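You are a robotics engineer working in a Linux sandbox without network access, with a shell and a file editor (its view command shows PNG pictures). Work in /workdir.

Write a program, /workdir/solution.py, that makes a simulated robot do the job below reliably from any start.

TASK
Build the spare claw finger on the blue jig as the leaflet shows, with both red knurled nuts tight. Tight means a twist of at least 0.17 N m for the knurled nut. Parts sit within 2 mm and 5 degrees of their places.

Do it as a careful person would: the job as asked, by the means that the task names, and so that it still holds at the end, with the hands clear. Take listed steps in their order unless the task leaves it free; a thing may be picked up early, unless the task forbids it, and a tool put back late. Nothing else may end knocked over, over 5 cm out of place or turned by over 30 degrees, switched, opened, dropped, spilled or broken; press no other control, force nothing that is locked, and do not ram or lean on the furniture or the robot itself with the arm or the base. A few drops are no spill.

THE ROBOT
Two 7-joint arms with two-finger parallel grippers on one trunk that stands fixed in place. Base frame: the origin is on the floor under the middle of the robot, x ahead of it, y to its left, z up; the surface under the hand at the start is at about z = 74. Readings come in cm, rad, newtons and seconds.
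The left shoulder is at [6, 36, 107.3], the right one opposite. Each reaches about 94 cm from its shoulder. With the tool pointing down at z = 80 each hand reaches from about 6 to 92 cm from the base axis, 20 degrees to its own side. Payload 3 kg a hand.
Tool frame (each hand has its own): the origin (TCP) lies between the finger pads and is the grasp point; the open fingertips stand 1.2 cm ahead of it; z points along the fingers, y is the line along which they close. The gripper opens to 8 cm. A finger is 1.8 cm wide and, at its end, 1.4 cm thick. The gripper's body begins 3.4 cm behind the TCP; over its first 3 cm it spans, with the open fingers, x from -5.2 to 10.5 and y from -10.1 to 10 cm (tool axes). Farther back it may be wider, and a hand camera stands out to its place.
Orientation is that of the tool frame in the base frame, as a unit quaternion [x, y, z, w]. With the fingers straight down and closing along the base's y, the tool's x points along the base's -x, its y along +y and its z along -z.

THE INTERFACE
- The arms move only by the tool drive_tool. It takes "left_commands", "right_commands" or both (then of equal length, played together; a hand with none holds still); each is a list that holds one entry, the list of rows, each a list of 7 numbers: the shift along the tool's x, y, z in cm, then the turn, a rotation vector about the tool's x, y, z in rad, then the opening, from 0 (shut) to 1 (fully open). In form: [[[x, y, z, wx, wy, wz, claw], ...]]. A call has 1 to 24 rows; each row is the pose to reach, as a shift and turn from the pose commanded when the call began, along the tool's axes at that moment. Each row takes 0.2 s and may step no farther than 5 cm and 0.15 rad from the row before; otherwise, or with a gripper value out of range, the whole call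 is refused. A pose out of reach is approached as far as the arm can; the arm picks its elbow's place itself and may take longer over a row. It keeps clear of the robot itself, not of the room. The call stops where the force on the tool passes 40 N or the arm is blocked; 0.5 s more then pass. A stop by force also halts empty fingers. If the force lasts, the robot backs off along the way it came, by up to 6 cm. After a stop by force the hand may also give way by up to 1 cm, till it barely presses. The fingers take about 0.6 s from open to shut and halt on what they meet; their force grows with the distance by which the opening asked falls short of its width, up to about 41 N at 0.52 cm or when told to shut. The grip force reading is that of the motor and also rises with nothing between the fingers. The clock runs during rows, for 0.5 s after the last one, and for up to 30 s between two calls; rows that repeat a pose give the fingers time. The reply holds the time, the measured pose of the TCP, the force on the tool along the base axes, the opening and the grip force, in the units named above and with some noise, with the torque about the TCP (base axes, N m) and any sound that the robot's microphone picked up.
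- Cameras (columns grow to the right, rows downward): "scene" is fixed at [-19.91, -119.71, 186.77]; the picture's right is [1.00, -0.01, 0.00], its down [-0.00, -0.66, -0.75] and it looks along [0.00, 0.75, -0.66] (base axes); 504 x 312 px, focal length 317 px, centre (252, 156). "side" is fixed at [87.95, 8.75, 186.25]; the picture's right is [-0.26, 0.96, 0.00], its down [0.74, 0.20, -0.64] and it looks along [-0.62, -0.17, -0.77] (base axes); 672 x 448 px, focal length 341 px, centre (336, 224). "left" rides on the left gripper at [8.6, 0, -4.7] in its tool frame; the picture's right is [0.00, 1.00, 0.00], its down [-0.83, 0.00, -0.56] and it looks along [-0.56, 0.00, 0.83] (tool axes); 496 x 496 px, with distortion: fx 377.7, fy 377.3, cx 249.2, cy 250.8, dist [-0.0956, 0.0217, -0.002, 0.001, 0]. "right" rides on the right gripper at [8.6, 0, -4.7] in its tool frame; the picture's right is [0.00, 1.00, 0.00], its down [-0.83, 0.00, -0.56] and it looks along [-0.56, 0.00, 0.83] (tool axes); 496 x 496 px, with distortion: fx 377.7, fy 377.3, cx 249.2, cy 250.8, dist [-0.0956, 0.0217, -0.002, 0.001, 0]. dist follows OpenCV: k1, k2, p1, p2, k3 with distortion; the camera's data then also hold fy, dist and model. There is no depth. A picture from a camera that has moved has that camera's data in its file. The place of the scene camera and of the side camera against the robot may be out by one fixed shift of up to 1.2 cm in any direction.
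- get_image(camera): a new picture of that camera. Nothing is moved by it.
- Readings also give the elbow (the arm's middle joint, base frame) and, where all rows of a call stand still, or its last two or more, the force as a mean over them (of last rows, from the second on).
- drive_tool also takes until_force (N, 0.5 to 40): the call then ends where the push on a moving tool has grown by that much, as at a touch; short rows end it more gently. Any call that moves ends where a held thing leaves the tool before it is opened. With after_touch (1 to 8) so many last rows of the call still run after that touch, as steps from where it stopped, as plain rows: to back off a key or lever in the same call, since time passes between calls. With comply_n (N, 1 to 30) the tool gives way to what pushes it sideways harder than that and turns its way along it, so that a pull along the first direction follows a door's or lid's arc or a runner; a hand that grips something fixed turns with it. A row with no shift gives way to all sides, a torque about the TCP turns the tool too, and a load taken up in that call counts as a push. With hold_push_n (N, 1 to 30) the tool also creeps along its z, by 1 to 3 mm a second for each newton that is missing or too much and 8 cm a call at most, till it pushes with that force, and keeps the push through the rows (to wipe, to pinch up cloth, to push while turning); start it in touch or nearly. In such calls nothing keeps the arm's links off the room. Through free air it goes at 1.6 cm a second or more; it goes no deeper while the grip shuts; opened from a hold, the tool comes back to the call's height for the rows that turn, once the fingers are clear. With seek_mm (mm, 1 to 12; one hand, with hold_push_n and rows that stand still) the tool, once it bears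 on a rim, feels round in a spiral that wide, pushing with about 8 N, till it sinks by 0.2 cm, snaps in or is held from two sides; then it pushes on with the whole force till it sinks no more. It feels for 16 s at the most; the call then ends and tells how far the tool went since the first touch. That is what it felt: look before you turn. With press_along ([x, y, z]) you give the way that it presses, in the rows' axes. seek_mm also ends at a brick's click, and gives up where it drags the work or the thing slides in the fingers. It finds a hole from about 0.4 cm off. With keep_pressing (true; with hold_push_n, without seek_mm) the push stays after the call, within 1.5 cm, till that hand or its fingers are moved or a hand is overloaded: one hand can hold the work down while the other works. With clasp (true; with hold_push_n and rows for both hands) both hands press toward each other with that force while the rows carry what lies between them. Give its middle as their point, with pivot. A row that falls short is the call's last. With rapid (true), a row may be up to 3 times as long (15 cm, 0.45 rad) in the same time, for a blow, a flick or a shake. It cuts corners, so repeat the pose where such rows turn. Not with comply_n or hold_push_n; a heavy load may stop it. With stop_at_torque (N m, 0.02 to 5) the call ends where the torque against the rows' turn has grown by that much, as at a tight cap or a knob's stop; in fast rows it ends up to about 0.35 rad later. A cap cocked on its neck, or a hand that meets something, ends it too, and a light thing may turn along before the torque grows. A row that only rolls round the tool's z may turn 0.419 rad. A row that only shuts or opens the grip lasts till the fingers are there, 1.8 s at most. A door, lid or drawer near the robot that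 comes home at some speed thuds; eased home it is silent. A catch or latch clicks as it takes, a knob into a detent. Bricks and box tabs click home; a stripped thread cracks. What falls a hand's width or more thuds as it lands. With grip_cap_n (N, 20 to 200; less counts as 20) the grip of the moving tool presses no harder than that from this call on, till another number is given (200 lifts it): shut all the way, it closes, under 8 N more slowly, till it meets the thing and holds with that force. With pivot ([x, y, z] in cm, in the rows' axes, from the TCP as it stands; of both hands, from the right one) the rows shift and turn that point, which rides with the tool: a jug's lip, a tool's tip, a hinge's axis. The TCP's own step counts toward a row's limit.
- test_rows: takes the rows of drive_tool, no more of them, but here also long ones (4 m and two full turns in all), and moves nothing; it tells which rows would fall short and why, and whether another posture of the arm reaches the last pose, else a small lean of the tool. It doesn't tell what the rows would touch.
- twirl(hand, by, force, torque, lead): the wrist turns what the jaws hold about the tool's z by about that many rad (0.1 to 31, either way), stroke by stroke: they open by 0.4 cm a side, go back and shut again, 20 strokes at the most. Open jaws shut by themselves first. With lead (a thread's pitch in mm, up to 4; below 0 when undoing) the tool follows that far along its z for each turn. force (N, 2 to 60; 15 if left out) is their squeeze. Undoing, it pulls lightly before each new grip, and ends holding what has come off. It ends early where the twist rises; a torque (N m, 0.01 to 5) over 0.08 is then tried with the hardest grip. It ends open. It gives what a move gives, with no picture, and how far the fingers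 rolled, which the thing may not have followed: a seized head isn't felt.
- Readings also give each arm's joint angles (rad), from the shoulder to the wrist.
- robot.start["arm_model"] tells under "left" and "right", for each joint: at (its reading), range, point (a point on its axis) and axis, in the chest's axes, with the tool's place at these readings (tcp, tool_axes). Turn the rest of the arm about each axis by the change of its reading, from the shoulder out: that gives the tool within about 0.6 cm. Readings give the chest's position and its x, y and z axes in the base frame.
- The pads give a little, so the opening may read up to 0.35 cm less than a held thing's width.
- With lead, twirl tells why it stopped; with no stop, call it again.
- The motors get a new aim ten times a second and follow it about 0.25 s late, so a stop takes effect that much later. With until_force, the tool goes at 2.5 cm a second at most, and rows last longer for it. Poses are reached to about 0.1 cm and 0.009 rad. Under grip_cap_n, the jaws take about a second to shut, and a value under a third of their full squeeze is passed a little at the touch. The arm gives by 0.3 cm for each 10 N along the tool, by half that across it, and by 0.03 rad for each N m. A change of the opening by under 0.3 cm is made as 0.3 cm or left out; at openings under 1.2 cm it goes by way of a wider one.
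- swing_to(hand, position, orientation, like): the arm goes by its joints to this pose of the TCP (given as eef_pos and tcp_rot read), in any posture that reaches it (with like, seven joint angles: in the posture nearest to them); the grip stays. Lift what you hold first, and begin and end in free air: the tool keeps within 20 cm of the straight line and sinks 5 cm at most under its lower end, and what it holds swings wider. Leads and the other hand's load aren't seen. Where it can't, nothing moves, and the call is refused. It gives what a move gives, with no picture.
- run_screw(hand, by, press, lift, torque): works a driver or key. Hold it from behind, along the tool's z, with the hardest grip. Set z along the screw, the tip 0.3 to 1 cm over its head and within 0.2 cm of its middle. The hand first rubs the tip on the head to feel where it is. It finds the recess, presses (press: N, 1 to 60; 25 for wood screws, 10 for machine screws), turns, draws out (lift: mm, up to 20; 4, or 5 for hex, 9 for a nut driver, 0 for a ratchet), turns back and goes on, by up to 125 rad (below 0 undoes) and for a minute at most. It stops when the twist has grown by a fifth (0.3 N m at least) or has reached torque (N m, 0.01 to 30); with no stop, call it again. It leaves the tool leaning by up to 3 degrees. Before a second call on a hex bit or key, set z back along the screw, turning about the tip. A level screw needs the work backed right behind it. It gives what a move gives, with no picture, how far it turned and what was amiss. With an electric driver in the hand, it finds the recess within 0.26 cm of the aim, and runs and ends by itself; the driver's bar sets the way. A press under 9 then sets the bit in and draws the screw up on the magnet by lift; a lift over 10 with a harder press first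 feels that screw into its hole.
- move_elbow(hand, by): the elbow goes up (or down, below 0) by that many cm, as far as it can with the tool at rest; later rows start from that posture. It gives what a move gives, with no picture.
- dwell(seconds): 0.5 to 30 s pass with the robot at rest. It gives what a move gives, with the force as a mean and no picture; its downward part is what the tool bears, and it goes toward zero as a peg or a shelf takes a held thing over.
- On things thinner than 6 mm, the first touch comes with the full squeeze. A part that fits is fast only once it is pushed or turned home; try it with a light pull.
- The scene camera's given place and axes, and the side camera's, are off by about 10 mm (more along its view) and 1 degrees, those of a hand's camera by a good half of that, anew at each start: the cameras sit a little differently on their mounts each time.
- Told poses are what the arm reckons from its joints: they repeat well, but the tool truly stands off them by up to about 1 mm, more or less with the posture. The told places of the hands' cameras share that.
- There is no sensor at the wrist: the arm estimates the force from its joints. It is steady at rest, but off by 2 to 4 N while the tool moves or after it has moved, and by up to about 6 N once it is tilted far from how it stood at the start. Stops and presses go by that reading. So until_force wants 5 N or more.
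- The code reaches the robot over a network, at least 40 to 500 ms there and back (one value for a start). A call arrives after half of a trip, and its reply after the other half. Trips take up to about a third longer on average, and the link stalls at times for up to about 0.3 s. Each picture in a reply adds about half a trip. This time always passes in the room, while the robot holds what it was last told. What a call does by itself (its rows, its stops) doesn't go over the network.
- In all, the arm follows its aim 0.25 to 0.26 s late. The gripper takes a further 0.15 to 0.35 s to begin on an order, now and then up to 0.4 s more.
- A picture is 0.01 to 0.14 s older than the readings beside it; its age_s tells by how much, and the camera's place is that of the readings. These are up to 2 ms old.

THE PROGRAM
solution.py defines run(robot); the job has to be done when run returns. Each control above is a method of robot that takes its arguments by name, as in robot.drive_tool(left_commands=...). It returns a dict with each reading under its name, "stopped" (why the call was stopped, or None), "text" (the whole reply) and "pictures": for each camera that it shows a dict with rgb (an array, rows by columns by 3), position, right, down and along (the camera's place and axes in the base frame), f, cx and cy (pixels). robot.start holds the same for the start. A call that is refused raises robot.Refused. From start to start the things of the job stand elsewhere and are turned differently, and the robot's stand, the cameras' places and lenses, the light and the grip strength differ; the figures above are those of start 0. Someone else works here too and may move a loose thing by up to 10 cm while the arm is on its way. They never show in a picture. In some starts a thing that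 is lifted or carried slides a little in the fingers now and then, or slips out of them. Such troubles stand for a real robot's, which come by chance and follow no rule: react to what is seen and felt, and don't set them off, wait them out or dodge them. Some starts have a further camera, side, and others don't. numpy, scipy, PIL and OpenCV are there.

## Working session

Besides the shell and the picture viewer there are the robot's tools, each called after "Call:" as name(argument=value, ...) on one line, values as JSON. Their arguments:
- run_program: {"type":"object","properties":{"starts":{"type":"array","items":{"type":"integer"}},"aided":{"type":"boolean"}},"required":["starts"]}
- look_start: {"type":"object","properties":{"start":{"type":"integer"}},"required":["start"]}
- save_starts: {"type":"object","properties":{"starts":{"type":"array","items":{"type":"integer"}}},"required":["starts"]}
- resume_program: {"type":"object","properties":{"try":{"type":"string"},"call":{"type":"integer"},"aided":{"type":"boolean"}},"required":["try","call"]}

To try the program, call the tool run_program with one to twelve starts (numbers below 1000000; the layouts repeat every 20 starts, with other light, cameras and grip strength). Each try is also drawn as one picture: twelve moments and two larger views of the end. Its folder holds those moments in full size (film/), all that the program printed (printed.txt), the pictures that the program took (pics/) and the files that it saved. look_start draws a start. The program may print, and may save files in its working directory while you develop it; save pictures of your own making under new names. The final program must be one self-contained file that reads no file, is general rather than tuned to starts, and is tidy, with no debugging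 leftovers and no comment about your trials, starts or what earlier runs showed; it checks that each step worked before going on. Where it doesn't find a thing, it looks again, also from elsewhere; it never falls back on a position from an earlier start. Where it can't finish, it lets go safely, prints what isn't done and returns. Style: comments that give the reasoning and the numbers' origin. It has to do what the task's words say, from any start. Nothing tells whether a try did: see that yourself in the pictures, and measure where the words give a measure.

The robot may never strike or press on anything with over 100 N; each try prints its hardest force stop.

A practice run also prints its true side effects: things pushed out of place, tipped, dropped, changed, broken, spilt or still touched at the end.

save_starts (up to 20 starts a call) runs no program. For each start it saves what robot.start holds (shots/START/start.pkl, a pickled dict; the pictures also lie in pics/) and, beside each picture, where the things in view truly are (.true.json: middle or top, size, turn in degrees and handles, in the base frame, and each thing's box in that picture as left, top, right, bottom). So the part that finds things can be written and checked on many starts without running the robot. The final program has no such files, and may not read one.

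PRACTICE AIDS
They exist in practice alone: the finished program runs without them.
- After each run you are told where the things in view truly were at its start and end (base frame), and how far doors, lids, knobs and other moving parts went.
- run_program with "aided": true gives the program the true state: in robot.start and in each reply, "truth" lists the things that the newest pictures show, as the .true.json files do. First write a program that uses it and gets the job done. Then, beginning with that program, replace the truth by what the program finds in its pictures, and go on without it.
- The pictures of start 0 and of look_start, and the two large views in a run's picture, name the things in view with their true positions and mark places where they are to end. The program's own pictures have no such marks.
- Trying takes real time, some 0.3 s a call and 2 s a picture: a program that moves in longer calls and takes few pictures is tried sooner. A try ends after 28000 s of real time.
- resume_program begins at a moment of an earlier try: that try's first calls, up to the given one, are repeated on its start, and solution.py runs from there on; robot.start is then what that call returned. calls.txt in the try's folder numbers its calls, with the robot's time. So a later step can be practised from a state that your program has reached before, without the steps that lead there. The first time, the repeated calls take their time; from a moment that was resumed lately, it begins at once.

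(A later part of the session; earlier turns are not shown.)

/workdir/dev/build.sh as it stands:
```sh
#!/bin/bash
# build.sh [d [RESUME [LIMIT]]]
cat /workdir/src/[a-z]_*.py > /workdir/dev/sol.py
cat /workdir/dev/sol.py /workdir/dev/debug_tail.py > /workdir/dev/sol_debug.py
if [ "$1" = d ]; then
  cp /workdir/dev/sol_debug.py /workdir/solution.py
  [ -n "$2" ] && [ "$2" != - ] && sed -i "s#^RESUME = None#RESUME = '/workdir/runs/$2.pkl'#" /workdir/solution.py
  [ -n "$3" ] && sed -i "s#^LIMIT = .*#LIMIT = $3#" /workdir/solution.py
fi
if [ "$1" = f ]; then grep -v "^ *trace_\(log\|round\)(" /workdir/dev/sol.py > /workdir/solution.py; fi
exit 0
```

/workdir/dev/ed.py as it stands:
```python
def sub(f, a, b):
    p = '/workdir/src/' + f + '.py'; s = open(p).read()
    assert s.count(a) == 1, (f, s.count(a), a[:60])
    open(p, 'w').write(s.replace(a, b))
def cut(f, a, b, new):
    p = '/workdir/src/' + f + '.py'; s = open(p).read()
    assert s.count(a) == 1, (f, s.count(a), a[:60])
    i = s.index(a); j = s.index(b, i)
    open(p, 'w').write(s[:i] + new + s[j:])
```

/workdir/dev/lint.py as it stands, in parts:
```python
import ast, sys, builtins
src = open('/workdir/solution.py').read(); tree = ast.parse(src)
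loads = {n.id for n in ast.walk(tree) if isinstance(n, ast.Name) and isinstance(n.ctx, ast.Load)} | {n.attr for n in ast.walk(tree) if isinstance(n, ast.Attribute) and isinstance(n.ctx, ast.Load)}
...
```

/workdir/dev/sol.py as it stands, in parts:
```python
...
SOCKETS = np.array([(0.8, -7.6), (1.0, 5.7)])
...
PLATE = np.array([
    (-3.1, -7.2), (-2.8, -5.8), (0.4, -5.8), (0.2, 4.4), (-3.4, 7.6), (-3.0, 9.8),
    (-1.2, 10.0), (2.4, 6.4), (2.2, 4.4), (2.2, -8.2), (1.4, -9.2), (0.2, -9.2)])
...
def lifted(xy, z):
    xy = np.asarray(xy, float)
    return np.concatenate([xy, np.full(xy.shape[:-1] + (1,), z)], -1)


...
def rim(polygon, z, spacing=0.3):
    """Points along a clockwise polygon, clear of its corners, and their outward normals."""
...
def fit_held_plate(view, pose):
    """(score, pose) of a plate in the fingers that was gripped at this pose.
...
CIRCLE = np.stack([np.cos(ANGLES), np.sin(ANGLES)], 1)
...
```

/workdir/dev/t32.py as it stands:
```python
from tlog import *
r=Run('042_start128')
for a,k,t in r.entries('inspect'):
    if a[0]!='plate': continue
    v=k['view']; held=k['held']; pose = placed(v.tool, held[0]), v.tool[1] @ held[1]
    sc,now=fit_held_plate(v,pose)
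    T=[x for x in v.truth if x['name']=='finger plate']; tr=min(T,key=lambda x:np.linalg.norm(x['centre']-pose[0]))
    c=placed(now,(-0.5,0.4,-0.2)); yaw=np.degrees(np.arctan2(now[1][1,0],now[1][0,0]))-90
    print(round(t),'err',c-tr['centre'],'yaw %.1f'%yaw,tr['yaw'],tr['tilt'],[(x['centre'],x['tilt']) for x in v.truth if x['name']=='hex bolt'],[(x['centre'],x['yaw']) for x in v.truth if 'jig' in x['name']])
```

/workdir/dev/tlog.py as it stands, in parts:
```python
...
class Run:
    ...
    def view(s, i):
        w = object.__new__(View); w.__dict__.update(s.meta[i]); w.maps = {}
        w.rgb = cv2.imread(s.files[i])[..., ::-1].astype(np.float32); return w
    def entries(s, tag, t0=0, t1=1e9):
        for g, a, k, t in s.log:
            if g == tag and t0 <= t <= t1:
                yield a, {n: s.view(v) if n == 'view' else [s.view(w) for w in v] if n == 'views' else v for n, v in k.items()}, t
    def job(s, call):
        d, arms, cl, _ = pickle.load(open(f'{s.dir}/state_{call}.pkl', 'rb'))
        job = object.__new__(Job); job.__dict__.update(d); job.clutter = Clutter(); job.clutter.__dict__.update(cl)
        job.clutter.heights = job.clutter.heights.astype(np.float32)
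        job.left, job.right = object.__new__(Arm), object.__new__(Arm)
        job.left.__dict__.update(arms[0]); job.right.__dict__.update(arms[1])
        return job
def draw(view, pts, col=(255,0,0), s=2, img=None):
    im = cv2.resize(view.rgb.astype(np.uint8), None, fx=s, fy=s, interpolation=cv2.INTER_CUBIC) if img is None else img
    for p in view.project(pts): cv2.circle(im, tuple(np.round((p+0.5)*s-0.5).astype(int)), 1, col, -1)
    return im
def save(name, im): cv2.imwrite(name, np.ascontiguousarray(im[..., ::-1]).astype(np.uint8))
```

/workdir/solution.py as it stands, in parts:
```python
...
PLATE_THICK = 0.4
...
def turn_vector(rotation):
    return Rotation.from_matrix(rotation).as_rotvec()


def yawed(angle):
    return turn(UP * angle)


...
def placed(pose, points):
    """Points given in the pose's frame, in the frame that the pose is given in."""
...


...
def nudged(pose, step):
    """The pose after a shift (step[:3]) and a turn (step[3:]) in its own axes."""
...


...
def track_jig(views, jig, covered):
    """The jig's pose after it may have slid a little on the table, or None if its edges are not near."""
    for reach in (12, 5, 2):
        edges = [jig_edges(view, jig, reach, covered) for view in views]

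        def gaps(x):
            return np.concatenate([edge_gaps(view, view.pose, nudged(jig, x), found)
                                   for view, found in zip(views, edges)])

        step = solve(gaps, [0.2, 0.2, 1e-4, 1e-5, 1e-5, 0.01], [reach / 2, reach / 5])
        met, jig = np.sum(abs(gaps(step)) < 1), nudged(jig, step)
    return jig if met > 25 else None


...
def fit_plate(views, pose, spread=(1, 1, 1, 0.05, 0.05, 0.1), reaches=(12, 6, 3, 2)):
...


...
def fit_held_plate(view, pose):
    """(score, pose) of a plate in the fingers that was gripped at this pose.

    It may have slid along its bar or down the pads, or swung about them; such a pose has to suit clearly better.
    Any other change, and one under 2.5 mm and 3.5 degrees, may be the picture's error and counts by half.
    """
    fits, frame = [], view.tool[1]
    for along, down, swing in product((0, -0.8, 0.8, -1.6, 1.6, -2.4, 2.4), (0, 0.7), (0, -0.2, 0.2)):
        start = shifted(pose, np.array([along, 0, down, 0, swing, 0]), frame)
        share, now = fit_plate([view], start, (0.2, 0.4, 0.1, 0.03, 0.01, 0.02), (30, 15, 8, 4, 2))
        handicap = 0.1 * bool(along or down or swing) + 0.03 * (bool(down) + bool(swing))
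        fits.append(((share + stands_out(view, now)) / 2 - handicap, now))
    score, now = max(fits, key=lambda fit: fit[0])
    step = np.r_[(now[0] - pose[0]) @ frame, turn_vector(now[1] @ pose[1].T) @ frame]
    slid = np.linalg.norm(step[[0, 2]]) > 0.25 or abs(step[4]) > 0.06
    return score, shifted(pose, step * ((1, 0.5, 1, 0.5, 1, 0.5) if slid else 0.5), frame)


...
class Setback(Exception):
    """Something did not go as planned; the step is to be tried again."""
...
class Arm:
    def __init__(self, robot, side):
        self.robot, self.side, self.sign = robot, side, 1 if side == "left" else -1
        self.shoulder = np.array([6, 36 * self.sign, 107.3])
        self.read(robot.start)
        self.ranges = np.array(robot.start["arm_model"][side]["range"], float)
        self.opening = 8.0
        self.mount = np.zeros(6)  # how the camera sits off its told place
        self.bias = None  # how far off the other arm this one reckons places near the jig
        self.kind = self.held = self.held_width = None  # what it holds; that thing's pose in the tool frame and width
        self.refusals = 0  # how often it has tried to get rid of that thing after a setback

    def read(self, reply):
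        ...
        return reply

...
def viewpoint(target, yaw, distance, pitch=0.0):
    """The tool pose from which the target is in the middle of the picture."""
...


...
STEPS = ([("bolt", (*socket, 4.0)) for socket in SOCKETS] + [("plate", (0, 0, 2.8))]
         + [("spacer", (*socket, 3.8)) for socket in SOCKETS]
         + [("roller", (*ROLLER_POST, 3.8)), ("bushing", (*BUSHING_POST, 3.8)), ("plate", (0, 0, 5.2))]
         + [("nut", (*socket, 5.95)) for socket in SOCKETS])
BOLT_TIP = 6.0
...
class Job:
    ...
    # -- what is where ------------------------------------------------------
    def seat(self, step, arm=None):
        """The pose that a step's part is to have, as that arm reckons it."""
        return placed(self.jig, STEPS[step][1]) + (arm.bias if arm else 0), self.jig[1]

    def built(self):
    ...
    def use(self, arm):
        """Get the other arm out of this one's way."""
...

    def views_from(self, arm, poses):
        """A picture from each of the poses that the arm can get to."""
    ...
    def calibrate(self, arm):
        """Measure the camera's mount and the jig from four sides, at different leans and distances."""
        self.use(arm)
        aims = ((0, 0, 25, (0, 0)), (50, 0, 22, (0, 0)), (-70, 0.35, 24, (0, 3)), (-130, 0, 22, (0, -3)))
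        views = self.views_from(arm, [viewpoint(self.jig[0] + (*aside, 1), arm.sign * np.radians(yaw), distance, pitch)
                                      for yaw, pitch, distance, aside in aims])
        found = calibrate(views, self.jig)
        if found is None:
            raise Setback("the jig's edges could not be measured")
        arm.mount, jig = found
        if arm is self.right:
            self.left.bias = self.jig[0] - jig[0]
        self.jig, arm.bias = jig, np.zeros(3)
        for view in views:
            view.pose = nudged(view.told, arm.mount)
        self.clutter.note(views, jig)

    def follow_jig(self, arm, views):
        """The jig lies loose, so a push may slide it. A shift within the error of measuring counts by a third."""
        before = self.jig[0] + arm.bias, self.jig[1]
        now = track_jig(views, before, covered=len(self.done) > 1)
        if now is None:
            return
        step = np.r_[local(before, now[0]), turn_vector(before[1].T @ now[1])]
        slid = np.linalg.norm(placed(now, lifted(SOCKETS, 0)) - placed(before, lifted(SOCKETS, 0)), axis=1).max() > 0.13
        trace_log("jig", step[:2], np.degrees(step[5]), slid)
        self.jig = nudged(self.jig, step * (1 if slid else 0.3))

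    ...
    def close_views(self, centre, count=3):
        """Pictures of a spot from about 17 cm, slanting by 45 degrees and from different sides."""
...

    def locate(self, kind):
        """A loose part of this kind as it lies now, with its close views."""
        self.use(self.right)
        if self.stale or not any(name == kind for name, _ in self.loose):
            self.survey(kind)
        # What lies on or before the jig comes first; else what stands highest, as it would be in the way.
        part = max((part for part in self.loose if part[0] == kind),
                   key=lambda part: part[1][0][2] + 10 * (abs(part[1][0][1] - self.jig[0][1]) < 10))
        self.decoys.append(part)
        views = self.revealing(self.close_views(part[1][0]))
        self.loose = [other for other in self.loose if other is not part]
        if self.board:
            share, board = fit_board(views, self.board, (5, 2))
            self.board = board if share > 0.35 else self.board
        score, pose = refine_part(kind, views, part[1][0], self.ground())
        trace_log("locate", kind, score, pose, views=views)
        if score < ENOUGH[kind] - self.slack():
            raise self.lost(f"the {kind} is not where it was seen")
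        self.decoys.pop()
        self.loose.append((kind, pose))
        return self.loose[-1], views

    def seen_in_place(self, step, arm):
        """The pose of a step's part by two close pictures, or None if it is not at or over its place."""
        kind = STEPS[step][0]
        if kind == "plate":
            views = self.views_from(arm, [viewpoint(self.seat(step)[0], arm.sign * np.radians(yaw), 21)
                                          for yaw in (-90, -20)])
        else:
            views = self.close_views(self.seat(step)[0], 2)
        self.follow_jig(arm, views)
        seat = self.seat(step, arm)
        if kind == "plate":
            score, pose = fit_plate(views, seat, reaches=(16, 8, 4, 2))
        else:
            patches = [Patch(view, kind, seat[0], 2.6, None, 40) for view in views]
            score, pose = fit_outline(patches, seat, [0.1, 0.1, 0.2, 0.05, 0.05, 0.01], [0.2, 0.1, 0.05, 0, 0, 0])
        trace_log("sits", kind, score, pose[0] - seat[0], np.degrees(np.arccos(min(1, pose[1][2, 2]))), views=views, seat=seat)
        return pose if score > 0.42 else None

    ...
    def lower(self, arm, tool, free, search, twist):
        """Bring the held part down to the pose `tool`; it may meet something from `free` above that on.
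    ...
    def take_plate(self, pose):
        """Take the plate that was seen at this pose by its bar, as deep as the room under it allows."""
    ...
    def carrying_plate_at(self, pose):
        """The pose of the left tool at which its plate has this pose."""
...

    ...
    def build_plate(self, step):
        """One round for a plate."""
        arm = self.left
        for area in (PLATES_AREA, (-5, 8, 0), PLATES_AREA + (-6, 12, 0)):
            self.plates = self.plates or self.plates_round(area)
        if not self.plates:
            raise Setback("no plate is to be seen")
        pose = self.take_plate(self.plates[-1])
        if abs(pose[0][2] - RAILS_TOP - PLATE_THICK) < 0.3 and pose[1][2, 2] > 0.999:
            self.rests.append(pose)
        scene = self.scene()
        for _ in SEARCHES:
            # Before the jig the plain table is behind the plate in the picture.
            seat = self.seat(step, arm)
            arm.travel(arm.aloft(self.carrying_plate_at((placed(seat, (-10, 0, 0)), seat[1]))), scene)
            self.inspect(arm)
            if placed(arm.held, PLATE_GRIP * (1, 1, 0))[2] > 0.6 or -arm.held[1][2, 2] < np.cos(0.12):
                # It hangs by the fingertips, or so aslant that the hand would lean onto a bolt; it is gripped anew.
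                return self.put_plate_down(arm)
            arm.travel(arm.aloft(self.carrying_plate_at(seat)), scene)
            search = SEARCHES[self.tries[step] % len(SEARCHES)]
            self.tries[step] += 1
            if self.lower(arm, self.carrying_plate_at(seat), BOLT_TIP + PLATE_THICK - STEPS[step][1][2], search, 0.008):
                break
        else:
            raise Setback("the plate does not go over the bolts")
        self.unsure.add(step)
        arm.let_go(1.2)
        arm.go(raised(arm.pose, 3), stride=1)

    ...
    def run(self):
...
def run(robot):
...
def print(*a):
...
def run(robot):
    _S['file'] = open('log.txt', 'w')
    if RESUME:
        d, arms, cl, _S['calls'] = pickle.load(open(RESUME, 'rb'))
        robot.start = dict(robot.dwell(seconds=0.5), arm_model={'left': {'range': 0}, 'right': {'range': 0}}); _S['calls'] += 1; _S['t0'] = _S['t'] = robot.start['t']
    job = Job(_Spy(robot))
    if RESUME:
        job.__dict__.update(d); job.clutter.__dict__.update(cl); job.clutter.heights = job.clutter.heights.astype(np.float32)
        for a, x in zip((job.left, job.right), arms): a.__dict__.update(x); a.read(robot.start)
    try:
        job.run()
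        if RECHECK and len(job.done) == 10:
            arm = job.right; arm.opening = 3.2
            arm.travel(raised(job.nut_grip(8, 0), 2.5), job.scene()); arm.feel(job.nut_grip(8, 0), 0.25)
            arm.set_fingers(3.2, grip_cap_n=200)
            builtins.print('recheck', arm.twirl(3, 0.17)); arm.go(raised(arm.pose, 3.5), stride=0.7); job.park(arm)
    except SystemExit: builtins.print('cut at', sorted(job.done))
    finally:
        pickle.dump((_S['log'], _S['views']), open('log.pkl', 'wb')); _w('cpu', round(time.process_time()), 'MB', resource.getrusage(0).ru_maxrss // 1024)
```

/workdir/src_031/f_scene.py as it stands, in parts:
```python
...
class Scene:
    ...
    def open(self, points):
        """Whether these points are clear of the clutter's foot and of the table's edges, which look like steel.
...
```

```bash
cd /workdir/dev; python - <<'EOF'
from ed import *
sub('g_arm','''        self.bias = None  # how far off the other arm this one reckons places near the jig
''','''        self.bias, self.skew = None, 0.0  # by what shift and yaw it reckons the jig off the right arm
''')
sub('i_job','''    def seat(self, step, arm=None):
        """The pose that a step's part is to have, as that arm reckons it."""
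        return placed(self.jig, STEPS[step][1]) + (arm.bias if arm else 0), self.jig[1]
''','''    def jig_for(self, arm):
        return self.jig[0] + arm.bias, self.jig[1] @ yawed(arm.skew)

    def seat(self, step, arm=None):
        """The pose that a step's part is to have, as that arm reckons it."""
        jig = self.jig_for(arm or self.right)
        return placed(jig, STEPS[step][1]), jig[1]
''')
sub('i_job','''            self.left.bias = self.jig[0] - jig[0]
''','''            self.left.bias, self.left.skew = self.jig[0] - jig[0], turn_vector(jig[1].T @ self.jig[1])[2]
''')
sub('i_job','before = self.jig[0] + arm.bias, self.jig[1]','before = self.jig_for(arm)')
sub('i_job','''            if self.lower(arm, self.carrying_plate_at(seat), BOLT_TIP + PLATE_THICK - STEPS[step][1][2], search, 0.008):
''','''            # The holes are 6.6 from the middle. With one on its bolt, only a twist moves the other over its tip.
            free = BOLT_TIP + PLATE_THICK - STEPS[step][1][2]
            if self.lower(arm, self.carrying_plate_at(seat), free, search, search / 6.6):
''')
sub('d_jig','abs(step[4]) > 0.06','abs(step[4]) > 0.04')
sub('d_jig','and 3.5 degrees','and 2.3 degrees')
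EOF
grep "==" ../runs/042_start128/log.txt | awk '$1>430 && $1<560' | cut -c1-60; ./build.sh f; python lint.py; awk 'length>120' ../solution.py; N=$(grep "==" ../runs/042_start128/log.txt | awk '$1>450 && $1<470{print $4; exit}'); echo $N; ./build.sh d 042_start128/state_$N 110
```

```text
 445.5 == call 317 done 6 [6] [-0.4 -0.3 -0.1  2.6 -0.   0.8
 452.0 == call 324 done 7 [] [-0.4 -0.3 -0.1  2.6 -0.   0.8 
 538.1 == call 380 done 7 [] [ 0.1  0.5  0.2  2.3 -0.4  0.4 
324
```

Call:
resume_program(try="042_start128", call=324, aided=true)

```text
start 128: the program ran to its end; ended at 613 s after 104 calls; force stops 0; side effects: cf plate0 is still touched; picture: runs/043_start128/film.png
truly, at the start (base frame, cm): hex bolt middle [59.0, 1.7, 77.1], turned 74.0 degrees; finger plate middle [50.0, 45.1, 76.3], turned -89.0 degrees; black spacer middle [48.5, -13.3, 76.1], turned -122.0 degrees; hex bolt middle [48.2, -4.0, 77.1], turned -77.0 degrees; finger plate middle [58.4, 45.2, 76.3], turned -89.0 degrees; black spacer middle [58.1, -21.6, 75.0], turned -2.0 degrees; pivot bushing middle [44.1, -3.7, 76.5], turned 146.0 degrees; grip roller middle [55.3, -6.7, 76.4], turned 107.0 degrees; knurled nut middle [41.0, 0.9, 75.0], turned -104.0 degrees; knurled nut middle [48.5, 4.6, 74.7], turned 39.0 degrees; bolt board middle [52.2, -6.8, 75.1], turned -81.0 degrees; finger jig middle [53.5, 17.0, 75.2], turned -90.0 degrees; plate board middle [54.3, 44.8, 75.0], turned -89.0 degrees; towel middle [81.2, -16.3, 76.4], its own corners [[86.3, -17.1, 74.1], [89.2, -9.0, 76.4], [85.7, -9.7, 76.6], [70.8, -22.6, 74.1]], 22% lying open; claw finger leaflet middle [82.2, 17.3, 87.3], turned -105.0 degrees
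truly, at the end (base frame, cm): finger plate middle [53.1, 17.6, 79.6], turned -89.0 degrees; black spacer middle [54.3, 9.4, 77.8], turned -123.0 degrees; hex bolt middle [54.3, 9.4, 78.0], turned -89.0 degrees; finger plate middle [53.0, 17.4, 76.6], turned -90.0 degrees; black spacer middle [54.5, 22.8, 77.8], turned -12.0 degrees; pivot bushing middle [51.6, 25.6, 77.8], turned 143.0 degrees; grip roller middle [52.0, 10.1, 77.8], turned 101.0 degrees; knurled nut middle [41.0, 0.9, 75.0], turned -104.0 degrees; knurled nut middle [48.5, 4.6, 74.7], turned 39.0 degrees; finger jig middle [53.5, 17.0, 75.2], turned -90.0 degrees; bolt board middle [52.2, -6.8, 75.1], turned -81.0 degrees; claw finger leaflet middle [82.2, 17.3, 87.3], turned -105.0 degrees; plate board middle [54.2, 44.8, 75.0], turned -89.0 degrees; towel middle [81.2, -16.3, 76.4], its own corners [[86.3, -17.1, 74.1], [89.2, -9.0, 76.4], [85.7, -9.7, 76.6], [70.8, -22.6, 74.1]], 22% lying open
cut at [0, 1, 2, 3, 4, 5, 6]
```

```bash
cd /workdir/runs; cut -c1-150 043_start128/log.txt | grep -v "=="; cd ../dev; sed -i "s/042_start128/043_start128/" t32.py; python t32.py | cut -c1-80; cat > t34.py <<'EOF'
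from tlog import *
r=Run('043_start128'); ims=[]
for a,k,t in list(r.entries('inspect'))[:3]:
    v=k['view']; held=k['held']; pose = placed(v.tool, held[0]), v.tool[1] @ held[1]
    sc,now=fit_held_plate(v,pose); ims.append(draw(v,placed(now,np.r_[rim(PLATE,-0.06)[0],lifted(SOCKETS[1]+0.43*CIRCLE,0)]),(255,0,0),1))
save('a.png',np.hstack(ims))
EOF
python t34.py; ls ../runs/043_start128/film
```

```text
 467.9 plate: 0.94 [50.68 44.75 76.51] z[0. 0. 1.] x0 
 469.9 plate: 0.60 [50.61 44.75 76.53] z[ 0. -0.  1.] x0 
 476.1 at grip: 0.13 [ 0.06 -0.04 -0.11] 
 482.3 inspect: plate 0.71 [ 0.65 -1.31 -0.16] [-0.09  0.05  0.23] [0.5  1.14 0.32] | TRUE [-0.04  0.05  0.1 ] y-89 t0
 489.7 touch: [ 0.03 -0.05  0.43] 
 496.8 touch: [ 0.01 -0.02  0.37] 
 498.8 inspect: plate 0.81 [ 0.56 -1.26  0.08] [0.02 0.04 0.03] [ 0.56 -1.02  0.24] | TRUE [ 0.06  0.02 -0.13] y-89 t4
 507.2 touch: [-0.03 -0.06  0.9 ] 
 514.8 touch: [0.   0.05 0.35] 
 521.6 touch: [0.05 0.04 0.34] 
 523.7 inspect: plate 0.83 [ 0.58 -1.22  0.1 ] [ 0.01  0.02 -0.  ] [ 0.38 -0.89  0.11] | TRUE [ 0.06 -0.1  -0.29] y-89 t4
 531.2 touch: [ 0.05 -0.03  0.34] 
 538.3 touch: [0.02 0.04 0.3 ] 
 538.3 Setback: the plate does not go over the bolts
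 543.8 inspect: plate 0.86 [ 0.59 -1.2   0.1 ] [ 0.07  0.02 -0.2 ] [ 0.18 -3.42 -0.04] | TRUE [ 0.03 -0.1  -0.26] y-89 t5
 553.4 plate: 0.94 [50.58 44.81 76.49] z[0. 0. 1.] x0 
 555.4 plate: 0.78 [50.54 44.78 76.52] z[ 0. -0.  1.] x0 
 559.2 at grip: 0.03 [ 0.02  0.02 -0.01] 
 565.3 inspect: plate 0.75 [ 0.58 -1.28 -0.04] [-0.05  0.04  0.11] [0.43 0.65 0.44] | TRUE [ 0.03 -0.06  0.06] y-89 t0
 572.3 touch: [-0.   -0.01  0.54] 
 579.2 touch: [ 0.03 -0.05  0.51] 
 581.1 inspect: plate 0.82 [ 0.53 -1.24  0.07] [-0.01  0.03  0.07] [ 0.4  -1.08  0.3 ] | TRUE [ 0.05 -0.02 -0.04] y-89 t4
 588.7 touch: [-0.05 -0.04  0.47] 
 595.8 touch: [ 0.07 -0.02  0.41] 
 597.9 inspect: plate 0.83 [ 0.52 -1.21  0.15] [-0.    0.01  0.06] [ 0.15 -0.78  0.1 ] | TRUE [ 0.06 -0.13 -0.17] y-89 t4
 605.7 touch: [0.04 0.01 0.35] 
 612.9 touch: [-0.    0.03  0.31] 
 612.9 Setback: the plate does not go over the bolts
cpu 5 MB 137
482 err [-0.21  1.24 -0.01] yaw -89.6 -89.0 0 [([54.5, 22.8, 78.0], 0), ([54.3, 
499 err [ 0.01 -0.06 -0.12] yaw -89.5 -89.0 4 [([54.5, 22.7, 78.0], 0), ([54.3, 
524 err [ 0.13 -0.05 -0.3 ] yaw -89.6 -89.0 4 [([54.5, 22.7, 78.0], 0), ([54.3, 
544 err [ 0.12 -0.02 -0.25] yaw -89.6 -89.0 5 [([54.5, 22.7, 78.0], 0)] [([53.5,
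565 err [-0.12  2.26 -0.78] yaw -88.7 -89.0 0 [([54.5, 22.7, 78.0], 0), ([54.3, 
581 err [ 0.05 -0.06 -0.11] yaw -89.3 -89.0 4 [([54.5, 22.7, 78.0], 0), ([54.3, 
598 err [ 0.15 -0.06 -0.2 ] yaw -89.2 -89.0 4 [([54.5, 22.7, 78.0], 0), ([54.3, 
00_0s.png
01_25s.png
02_59s.png
03_82s.png
04_107s.png
05_137s.png
06_192s.png
07_240s.png
08_304s.png
09_383s.png
10_502s.png
11_613s.png
```

View /workdir/runs/043_start128/film.png

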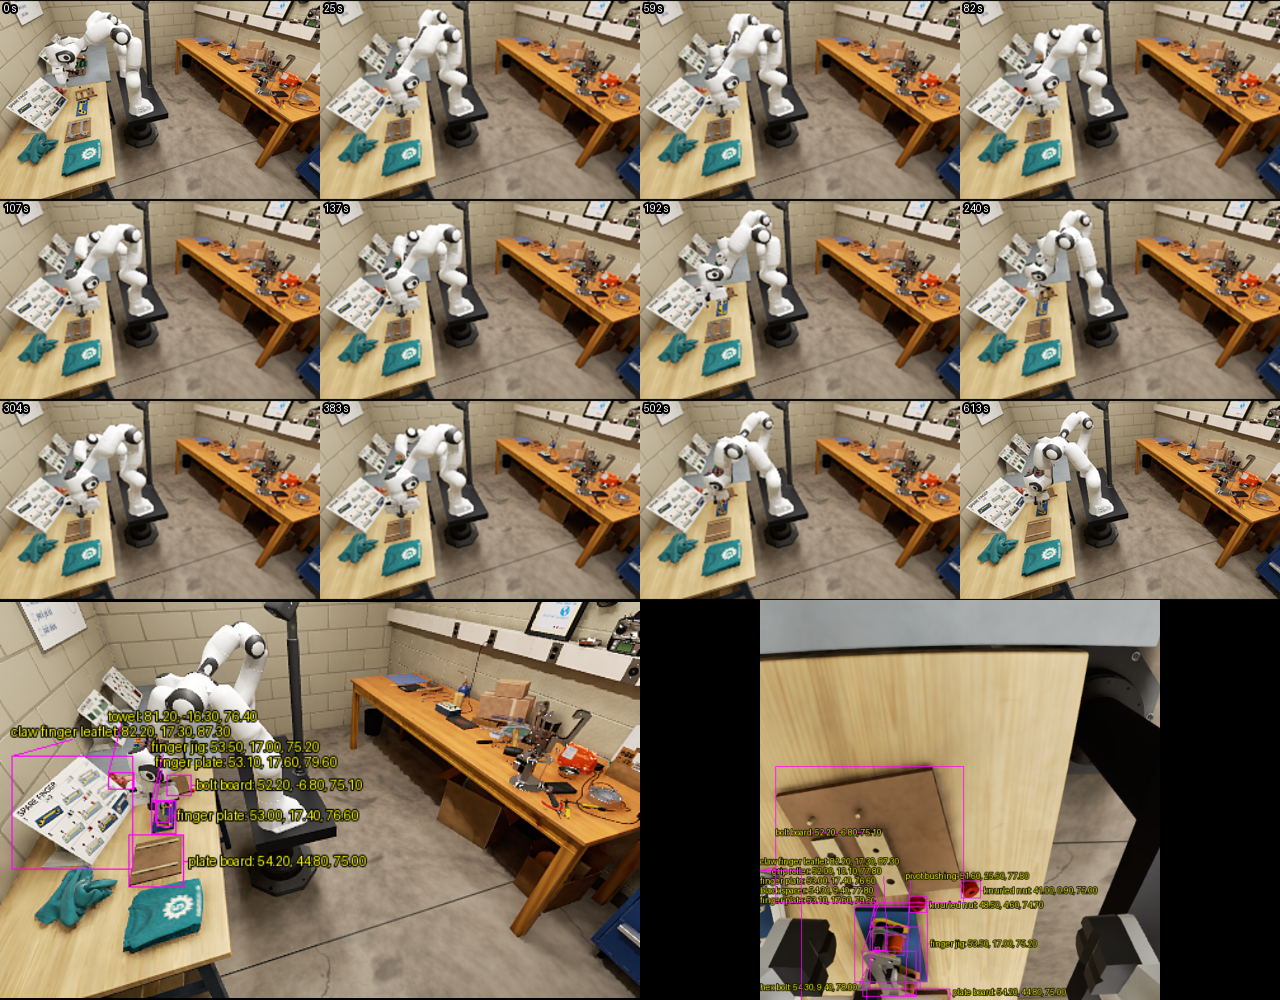

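```bash
cd /workdir/dev; python - <<'EOF'
from tlog import *
r=Run('042_start128'); j=r.job(324)
print(j.jig[0],np.degrees(turn_vector(j.jig[1])),j.left.bias,j.left.mount,j.right.mount)
for a,k,t in r.entries('sits'):
    if a[0]=='plate':
        vs=k['views']
        for cov in (True,):
            for v in ([vs[0]],[vs[1]],vs):
                p=track_jig(v,(j.jig[0]+j.left.bias,j.jig[1]),cov); print(round(t),len(v),p and (p[0],np.degrees(turn_vector(p[1])[2]).round(2)))
        s,p=fit_plate(vs,k['seat'],reaches=(16,8,4,2)); print('plate',s,p[0],np.degrees(turn_vector(p[1])))
vs=[r.view(i) for i,m in enumerate(r.meta) if m['side']=='left'][1:5]
for v in vs:
    v.pose=nudged(v.told,j.left.mount)
    for cov in (False,True):
        p=track_jig([v],(j.jig[0]+j.left.bias,j.jig[1]),cov); print('cal',cov,p and (p[0],np.degrees(turn_vector(p[1])[2]).round(2)))
EOF
grep -E "swing|== call" ../runs/042_start128/log.txt | head -24 | cut -c1-130; sed -i 's/    try:\n        job.run()//' ../solution.py; python - <<'EOF'
s=open('/workdir/solution.py').read()
s=s.replace("    try:\n        job.run()","    job.left.skew = np.radians(-0.48)\n    try:\n        job.run()").replace("LIMIT = 110","LIMIT = 60")
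open('/workdir/solution.py','w').write(s)
EOF
```

```text
[53.64 17.15 74.01] [-0.01 -0.08  0.88] [ 0.13 -0.06 -0.  ] [ 0.24 -0.53  0.44  0.01  0.    0.  ] [ 0.12 -0.29  0.22  0.    0.    0.  ]
240 1 (array([53.6 , 17.05, 74.01]), np.float64(-0.41))
240 1 (array([53.63, 17.03, 74.01]), np.float64(-0.36))
240 2 (array([53.61, 17.03, 74.01]), np.float64(-0.39))
plate 0.7560240963855421 [53.65 17.06 76.84] [ 0.04 -0.53 -0.44]
1190 1 (array([53.64, 16.98, 74.01]), np.float64(-0.45))
1190 1 (array([54.74, 17.04, 74.01]), np.float64(0.03))
1190 2 (array([53.64, 17.01, 74.01]), np.float64(-0.44))
plate 0.6054216867469879 [53.64 16.98 79.15] [ 0.02  0.24 -0.17]
cal False (array([53.61, 17.02, 74.01]), np.float64(-0.34))
cal True (array([53.62, 17.03, 74.01]), np.float64(-0.35))
cal False (array([53.58, 17.02, 74.01]), np.float64(-0.34))
cal True (array([53.59, 17.02, 74.01]), np.float64(-0.33))
cal False (array([53.58, 17.03, 74.01]), np.float64(-0.36))
cal True (array([53.58, 17.04, 74.01]), np.float64(-0.37))
cal False (array([53.6 , 17.03, 74.01]), np.float64(-0.35))
cal True (array([53.62, 17.04, 74.01]), np.float64(-0.36))
   0.0 == call 0 done 0 [] [ 0.1 -0.2  0.1  2.2  0.   1.1  0.2] [0.4 0.  0.1 2.2 0.  0.9 0.4]
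   6.1 == call 5 done 0 [] [ 0.3 -0.3  0.5  2.6  0.   0.7  0.8] [ 0.2 -0.5 -0.4  2.8 -0.2  0.8 -1.5]
  21.5 == call 19 done 0 [] [-0.1  0.3  0.5  2.2 -0.2  0.6 -1.7] [ 0.5 -0.4 -0.1  2.7 -0.1  0.8 -1.2]
  39.4 == call 31 done 0 [] [-0.6 -0.3  0.1  2.6  0.   0.8 -2.1] [ 0.3  0.7  0.5  1.6 -0.4  0.9 -1.3]
 112.1 == call 78 done 0 [0] [-0.6 -0.3  0.1  2.6  0.   0.8 -2.1] [ 0.1  0.9  0.7  1.7 -0.7  0.9 -1.7]
 117.5 == call 84 done 1 [] [-0.6 -0.3  0.1  2.6  0.   0.8 -2.1] [ 0.2  0.7  0.6  1.8 -0.5  0.8 -0.7]
 173.7 == call 119 done 1 [1] [-0.6 -0.3  0.1  2.6  0.   0.8 -2.1] [ 0.5  1.1  0.7  1.1 -0.7  1.1 -2.2]
 179.8 == call 125 done 2 [] [-0.6 -0.3  0.1  2.6  0.   0.8 -2.1] [ 0.5  0.9  0.4  1.4 -0.5  0.9 -0.7]
 233.9 == call 157 done 2 [2] [-0.1  0.5  0.4  2.3 -0.5  0.4 -0.8] [-0.1 -0.4  0.4  2.7  0.2  0.8 -1.4]
 240.5 == call 164 done 3 [] [-0.1  0.1  0.5  2.5 -0.1  0.6  0.1] [-0.1 -0.4  0.4  2.7  0.2  0.8 -1.4]
 255.3 == call 175 done 3 [] [-0.4 -0.3 -0.1  2.6 -0.   0.8 -2.1] [-0.5  0.6  0.9  2.3 -0.8  0.7 -2.1]
 307.4 == call 213 done 3 [3] [-0.4 -0.3 -0.1  2.6 -0.   0.8 -2.1] [-0.   1.   0.9  1.7 -1.   1.  -1.9]
 314.3 == call 220 done 4 [] [-0.4 -0.3 -0.1  2.6 -0.   0.8 -2.1] [ 0.   0.8  0.8  1.8 -0.8  0.8 -0.6]
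 355.6 == call 248 done 4 [4] [-0.4 -0.3 -0.1  2.6 -0.   0.8 -2.1] [ 0.4  1.2  0.8  1.1 -0.9  1.2 -1.9]
 362.5 == call 255 done 5 [] [-0.4 -0.3 -0.1  2.6 -0.   0.8 -2.1] [ 0.3  1.   0.7  1.4 -0.7  0.9 -0.5]
 398.3 == call 281 done 5 [5] [-0.4 -0.3 -0.1  2.6 -0.   0.8 -2.1] [ 0.   1.   0.9  1.7 -0.9  0.9 -1.8]
 405.4 == call 288 done 6 [] [-0.4 -0.3 -0.1  2.6 -0.   0.8 -2.1] [ 0.1  0.8  0.7  1.9 -0.7  0.8 -0.6]
 445.5 == call 317 done 6 [6] [-0.4 -0.3 -0.1  2.6 -0.   0.8 -2.1] [ 0.5  1.2  0.8  1.1 -0.8  1.1 -1.9]
 452.0 == call 324 done 7 [] [-0.4 -0.3 -0.1  2.6 -0.   0.8 -2.1] [ 0.4  1.   0.6  1.4 -0.7  0.9 -0.5]
 538.1 == call 380 done 7 [] [ 0.1  0.5  0.2  2.3 -0.4  0.4 -0.9] [-0.4 -0.5  0.7  2.7  0.4  0.9 -1.5]
 613.5 == call 431 done 7 [] [ 0.1  0.5  0.3  2.3 -0.3  0.4 -0.9] [-0.4 -0.5  0.7  2.7  0.4  0.9 -1.5]
 694.0 == call 484 done 7 [] [ 0.2  0.4  0.2  2.3 -0.2  0.4 -1. ] [-0.4 -0.5  0.7  2.7  0.4  0.9 -1.5]
 700.3 == call 488 done 7 [] [-0.3 -0.3 -0.2  2.6 -0.1  0.8 -2. ] [-0.4 -0.5  0.7  2.7  0.4  0.9 -1.5]
 709.8 == call 496 done 3 [3, 4, 5, 6] [0.1 0.  0.3 2.3 0.1 1.  0.3] [-0.4 -0.5  0.7  2.7  0.4  0.9 -1.5]
```

Call:
resume_program(try="042_start128", call=324, aided=true)

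```text
start 128: the program ran to its end; ended at 535 s after 53 calls; force stops 0; side effects: cf plate0 is still touched; picture: runs/044_start128/film.png
truly, at the start (base frame, cm): hex bolt middle [59.0, 1.7, 77.1], turned 74.0 degrees; finger plate middle [50.0, 45.1, 76.3], turned -89.0 degrees; black spacer middle [48.5, -13.3, 76.1], turned -122.0 degrees; hex bolt middle [48.2, -4.0, 77.1], turned -77.0 degrees; finger plate middle [58.4, 45.2, 76.3], turned -89.0 degrees; black spacer middle [58.1, -21.6, 75.0], turned -2.0 degrees; pivot bushing middle [44.1, -3.7, 76.5], turned 146.0 degrees; grip roller middle [55.3, -6.7, 76.4], turned 107.0 degrees; knurled nut middle [41.0, 0.9, 75.0], turned -104.0 degrees; knurled nut middle [48.5, 4.6, 74.7], turned 39.0 degrees; bolt board middle [52.2, -6.8, 75.1], turned -81.0 degrees; finger jig middle [53.5, 17.0, 75.2], turned -90.0 degrees; plate board middle [54.3, 44.8, 75.0], turned -89.0 degrees; towel middle [81.2, -16.3, 76.4], its own corners [[86.3, -17.1, 74.1], [89.2, -9.0, 76.4], [85.7, -9.7, 76.6], [70.8, -22.6, 74.1]], 22% lying open; claw finger leaflet middle [82.2, 17.3, 87.3], turned -105.0 degrees
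truly, at the end (base frame, cm): finger plate middle [53.2, 17.5, 79.6], turned -89.0 degrees; black spacer middle [54.3, 9.4, 77.8], turned -123.0 degrees; hex bolt middle [54.3, 9.4, 78.0], turned -89.0 degrees; finger plate middle [53.0, 17.4, 76.6], turned -90.0 degrees; pivot bushing middle [51.7, 25.6, 77.8], turned 143.0 degrees; grip roller middle [51.9, 10.1, 77.8], turned 100.0 degrees; knurled nut middle [41.0, 0.9, 75.0], turned -104.0 degrees; knurled nut middle [48.5, 4.6, 74.7], turned 39.0 degrees; finger jig middle [53.5, 17.0, 75.2], turned -90.0 degrees; bolt board middle [52.2, -6.8, 75.1], turned -81.0 degrees; claw finger leaflet middle [82.2, 17.3, 87.3], turned -105.0 degrees; plate board middle [54.3, 44.8, 75.0], turned -89.0 degrees; towel middle [81.2, -16.3, 76.4], its own corners [[86.3, -17.1, 74.1], [89.2, -9.0, 76.4], [85.7, -9.7, 76.6], [70.8, -22.6, 74.1]], 22% lying open
cut at [0, 1, 2, 3, 4, 5, 6]
```

```bash
cd /workdir/runs; cut -c1-150 044_start128/log.txt | grep -v "=="
```

```text
 467.6 plate: 0.93 [50.64 44.75 76.45] z[0. 0. 1.] x0 
 469.7 plate: 0.85 [50.6  44.74 76.5 ] z[ 0. -0.  1.] x0 
 474.5 at grip: 0.07 [-0.   -0.07  0.02] 
 480.6 inspect: plate 0.80 [ 0.7  -1.25 -0.03] [-0.02  0.03  0.09] [0.54 0.54 0.24] | TRUE [ 0.1  -0.04 -0.02] y-90 t0
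 487.5 touch: [-0.03  0.01  0.49] 
 494.5 touch: [ 0.07 -0.05  0.5 ] 
 496.4 inspect: plate 0.85 [ 0.68 -1.23  0.05] [0.01 0.02 0.08] [ 0.29 -1.07  0.16] | TRUE [ 0.04 -0.03 -0.02] y-89 t4
 503.9 touch: [ 0.04 -0.02  0.43] 
 510.9 touch: [ 0.06 -0.03  0.4 ] 
 512.8 inspect: plate 0.86 [ 0.69 -1.2   0.13] [0.26 0.01 0.33] [ 0.06 -3.49  0.11] | TRUE [ 0.28 -0.06  0.12] y-90 t5
 520.9 touch: [ 0.06 -0.08  0.58] 
 527.9 touch: [-0.02  0.03  0.38] 
 534.9 touch: [ 0.01 -0.02  0.35] 
 534.9 Setback: the plate does not go over the bolts
cpu 2 MB 136
```

```bash
cd /workdir/dev; python - <<'EOF'
from ed import *
sub('i_job','''            # The holes are 6.6 from the middle. With one on its bolt, only a twist moves the other over its tip.
            free = BOLT_TIP + PLATE_THICK - STEPS[step][1][2]
            if self.lower(arm, self.carrying_plate_at(seat), free, search, search / 6.6):
''','''            if self.lower(arm, self.carrying_plate_at(seat), BOLT_TIP + PLATE_THICK - STEPS[step][1][2], search, 0.008):
''')
sub('i_job','''        kind = STEPS[step][0]
        if kind == "plate":
            views = self.views_from(arm, [viewpoint(self.seat(step)[0], arm.sign * np.radians(yaw), 21)
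                                          for yaw in (-90, -20)])
        else:
            views = self.close_views(self.seat(step)[0], 2)
''','''        kind = STEPS[step][0]
        views = self.plate_views(step) if kind == "plate" else self.close_views(self.seat(step)[0], 2)
''')
sub('i_job','''    def locate(self, kind):''','''    def plate_views(self, step):
        """Pictures of a plate's place that show the whole jig."""
        spots = [viewpoint(self.seat(step)[0], np.radians(yaw), 21) for yaw in (-90, -20)]
        views = self.views_from(self.use(self.left), spots)
        if not views:
            raise Setback("the left hand cannot get over the jig")
        return views

    def locate(self, kind):''')
sub('i_job','''        pose = self.take_plate(self.plates[-1])
''','''        # The right hand's close views show only an end of the jig, and its turn to no better than a degree.
        self.follow_jig(arm, self.plate_views(step))
        pose = self.take_plate(self.plates[-1])
''')
sub('i_job','''"""The jig lies loose, so a push may slide it. A shift within the error of measuring counts by a third."""''','''"""The jig lies loose, so a push may slide it. A shift within the error of a close view counts by a third."""''')
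sub('i_job','step * (1 if slid else 0.3))','step * (1 if slid or arm is self.left else 0.3))')
sub('d_jig','''or None if its edges are not near."""
''','''or None if its edges are not near."""
    if not views:
        return None
''')
EOF
./build.sh f; python lint.py; awk 'length>120' ../solution.py; ./build.sh d 042_start128/state_324 45; sed -i 's/^    try:$/&/' ../solution.py; python - <<'EOF'
s=open('/workdir/solution.py').read()
s=s.replace("    try:\n        job.run()","    job.left.skew = np.radians(-0.48)\n    try:\n        job.run()")
open('/workdir/solution.py','w').write(s)
EOF
```

```text
(no output)
```

Call:
resume_program(try="042_start128", call=324, aided=true)

```text
start 128: the program ran to its end; ended at 500 s after 37 calls; force stops 0; side effects: none; picture: runs/045_start128/film.png
truly, at the start (base frame, cm): hex bolt middle [59.0, 1.7, 77.1], turned 74.0 degrees; finger plate middle [50.0, 45.1, 76.3], turned -89.0 degrees; black spacer middle [48.5, -13.3, 76.1], turned -122.0 degrees; hex bolt middle [48.2, -4.0, 77.1], turned -77.0 degrees; finger plate middle [58.4, 45.2, 76.3], turned -89.0 degrees; black spacer middle [58.1, -21.6, 75.0], turned -2.0 degrees; pivot bushing middle [44.1, -3.7, 76.5], turned 146.0 degrees; grip roller middle [55.3, -6.7, 76.4], turned 107.0 degrees; knurled nut middle [41.0, 0.9, 75.0], turned -104.0 degrees; knurled nut middle [48.5, 4.6, 74.7], turned 39.0 degrees; bolt board middle [52.2, -6.8, 75.1], turned -81.0 degrees; finger jig middle [53.5, 17.0, 75.2], turned -90.0 degrees; plate board middle [54.3, 44.8, 75.0], turned -89.0 degrees; towel middle [81.2, -16.3, 76.4], its own corners [[86.3, -17.1, 74.1], [89.2, -9.0, 76.4], [85.7, -9.7, 76.6], [70.8, -22.6, 74.1]],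 22% lying open; claw finger leaflet middle [82.2, 17.3, 87.3], turned -105.0 degrees
truly, at the end (base frame, cm): finger plate middle [53.0, 17.5, 79.0], turned -90.0 degrees; black spacer middle [54.3, 9.5, 77.8], turned -118.0 degrees; hex bolt middle [54.3, 9.5, 78.0], turned -90.0 degrees; finger plate middle [53.0, 17.5, 76.6], turned -90.0 degrees; black spacer middle [54.5, 22.8, 77.8], turned -4.0 degrees; pivot bushing middle [51.7, 25.6, 77.8], turned 148.0 degrees; grip roller middle [51.9, 10.2, 77.8], turned 100.0 degrees; knurled nut middle [41.0, 0.9, 75.0], turned -104.0 degrees; knurled nut middle [48.5, 4.6, 74.7], turned 39.0 degrees; finger jig middle [53.5, 17.0, 75.2], turned -90.0 degrees; bolt board middle [52.2, -6.8, 75.1], turned -81.0 degrees; claw finger leaflet middle [82.2, 17.3, 87.3], turned -105.0 degrees; plate board middle [54.3, 44.8, 75.0], turned -89.0 degrees; towel middle [81.2, -16.3, 76.4], its own corners [[86.3, -17.1, 74.1], [89.2, -9.0, 76.4], [85.7, -9.7, 76.6], [70.8, -22.6, 74.1]], 22% lying open
cut at [0, 1, 2, 3, 4, 5, 6]
```

```bash
cd /workdir/runs; cut -c1-150 045_start128/log.txt | grep -v "=="
```

```text
 471.7 jig: [-0.15 -0.08] -0.85 True 
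 475.3 plate: 0.94 [50.63 44.72 76.5 ] z[-0.  0.  1.] x0 
 477.4 plate: 0.96 [50.62 44.73 76.49] z[0. 0. 1.] x0 
 481.1 at grip: 0.03 [-0.02  0.    0.01] 
 487.2 inspect: plate 0.77 [ 0.61 -1.23 -0.04] [-0.03  0.02  0.1 ] [0.48 0.7  0.16] | TRUE [ 0.04 -0.04  0.03] y-90 t0
 496.8 touch: [-0.06  0.02 -0.14] 
cpu 2 MB 136
```

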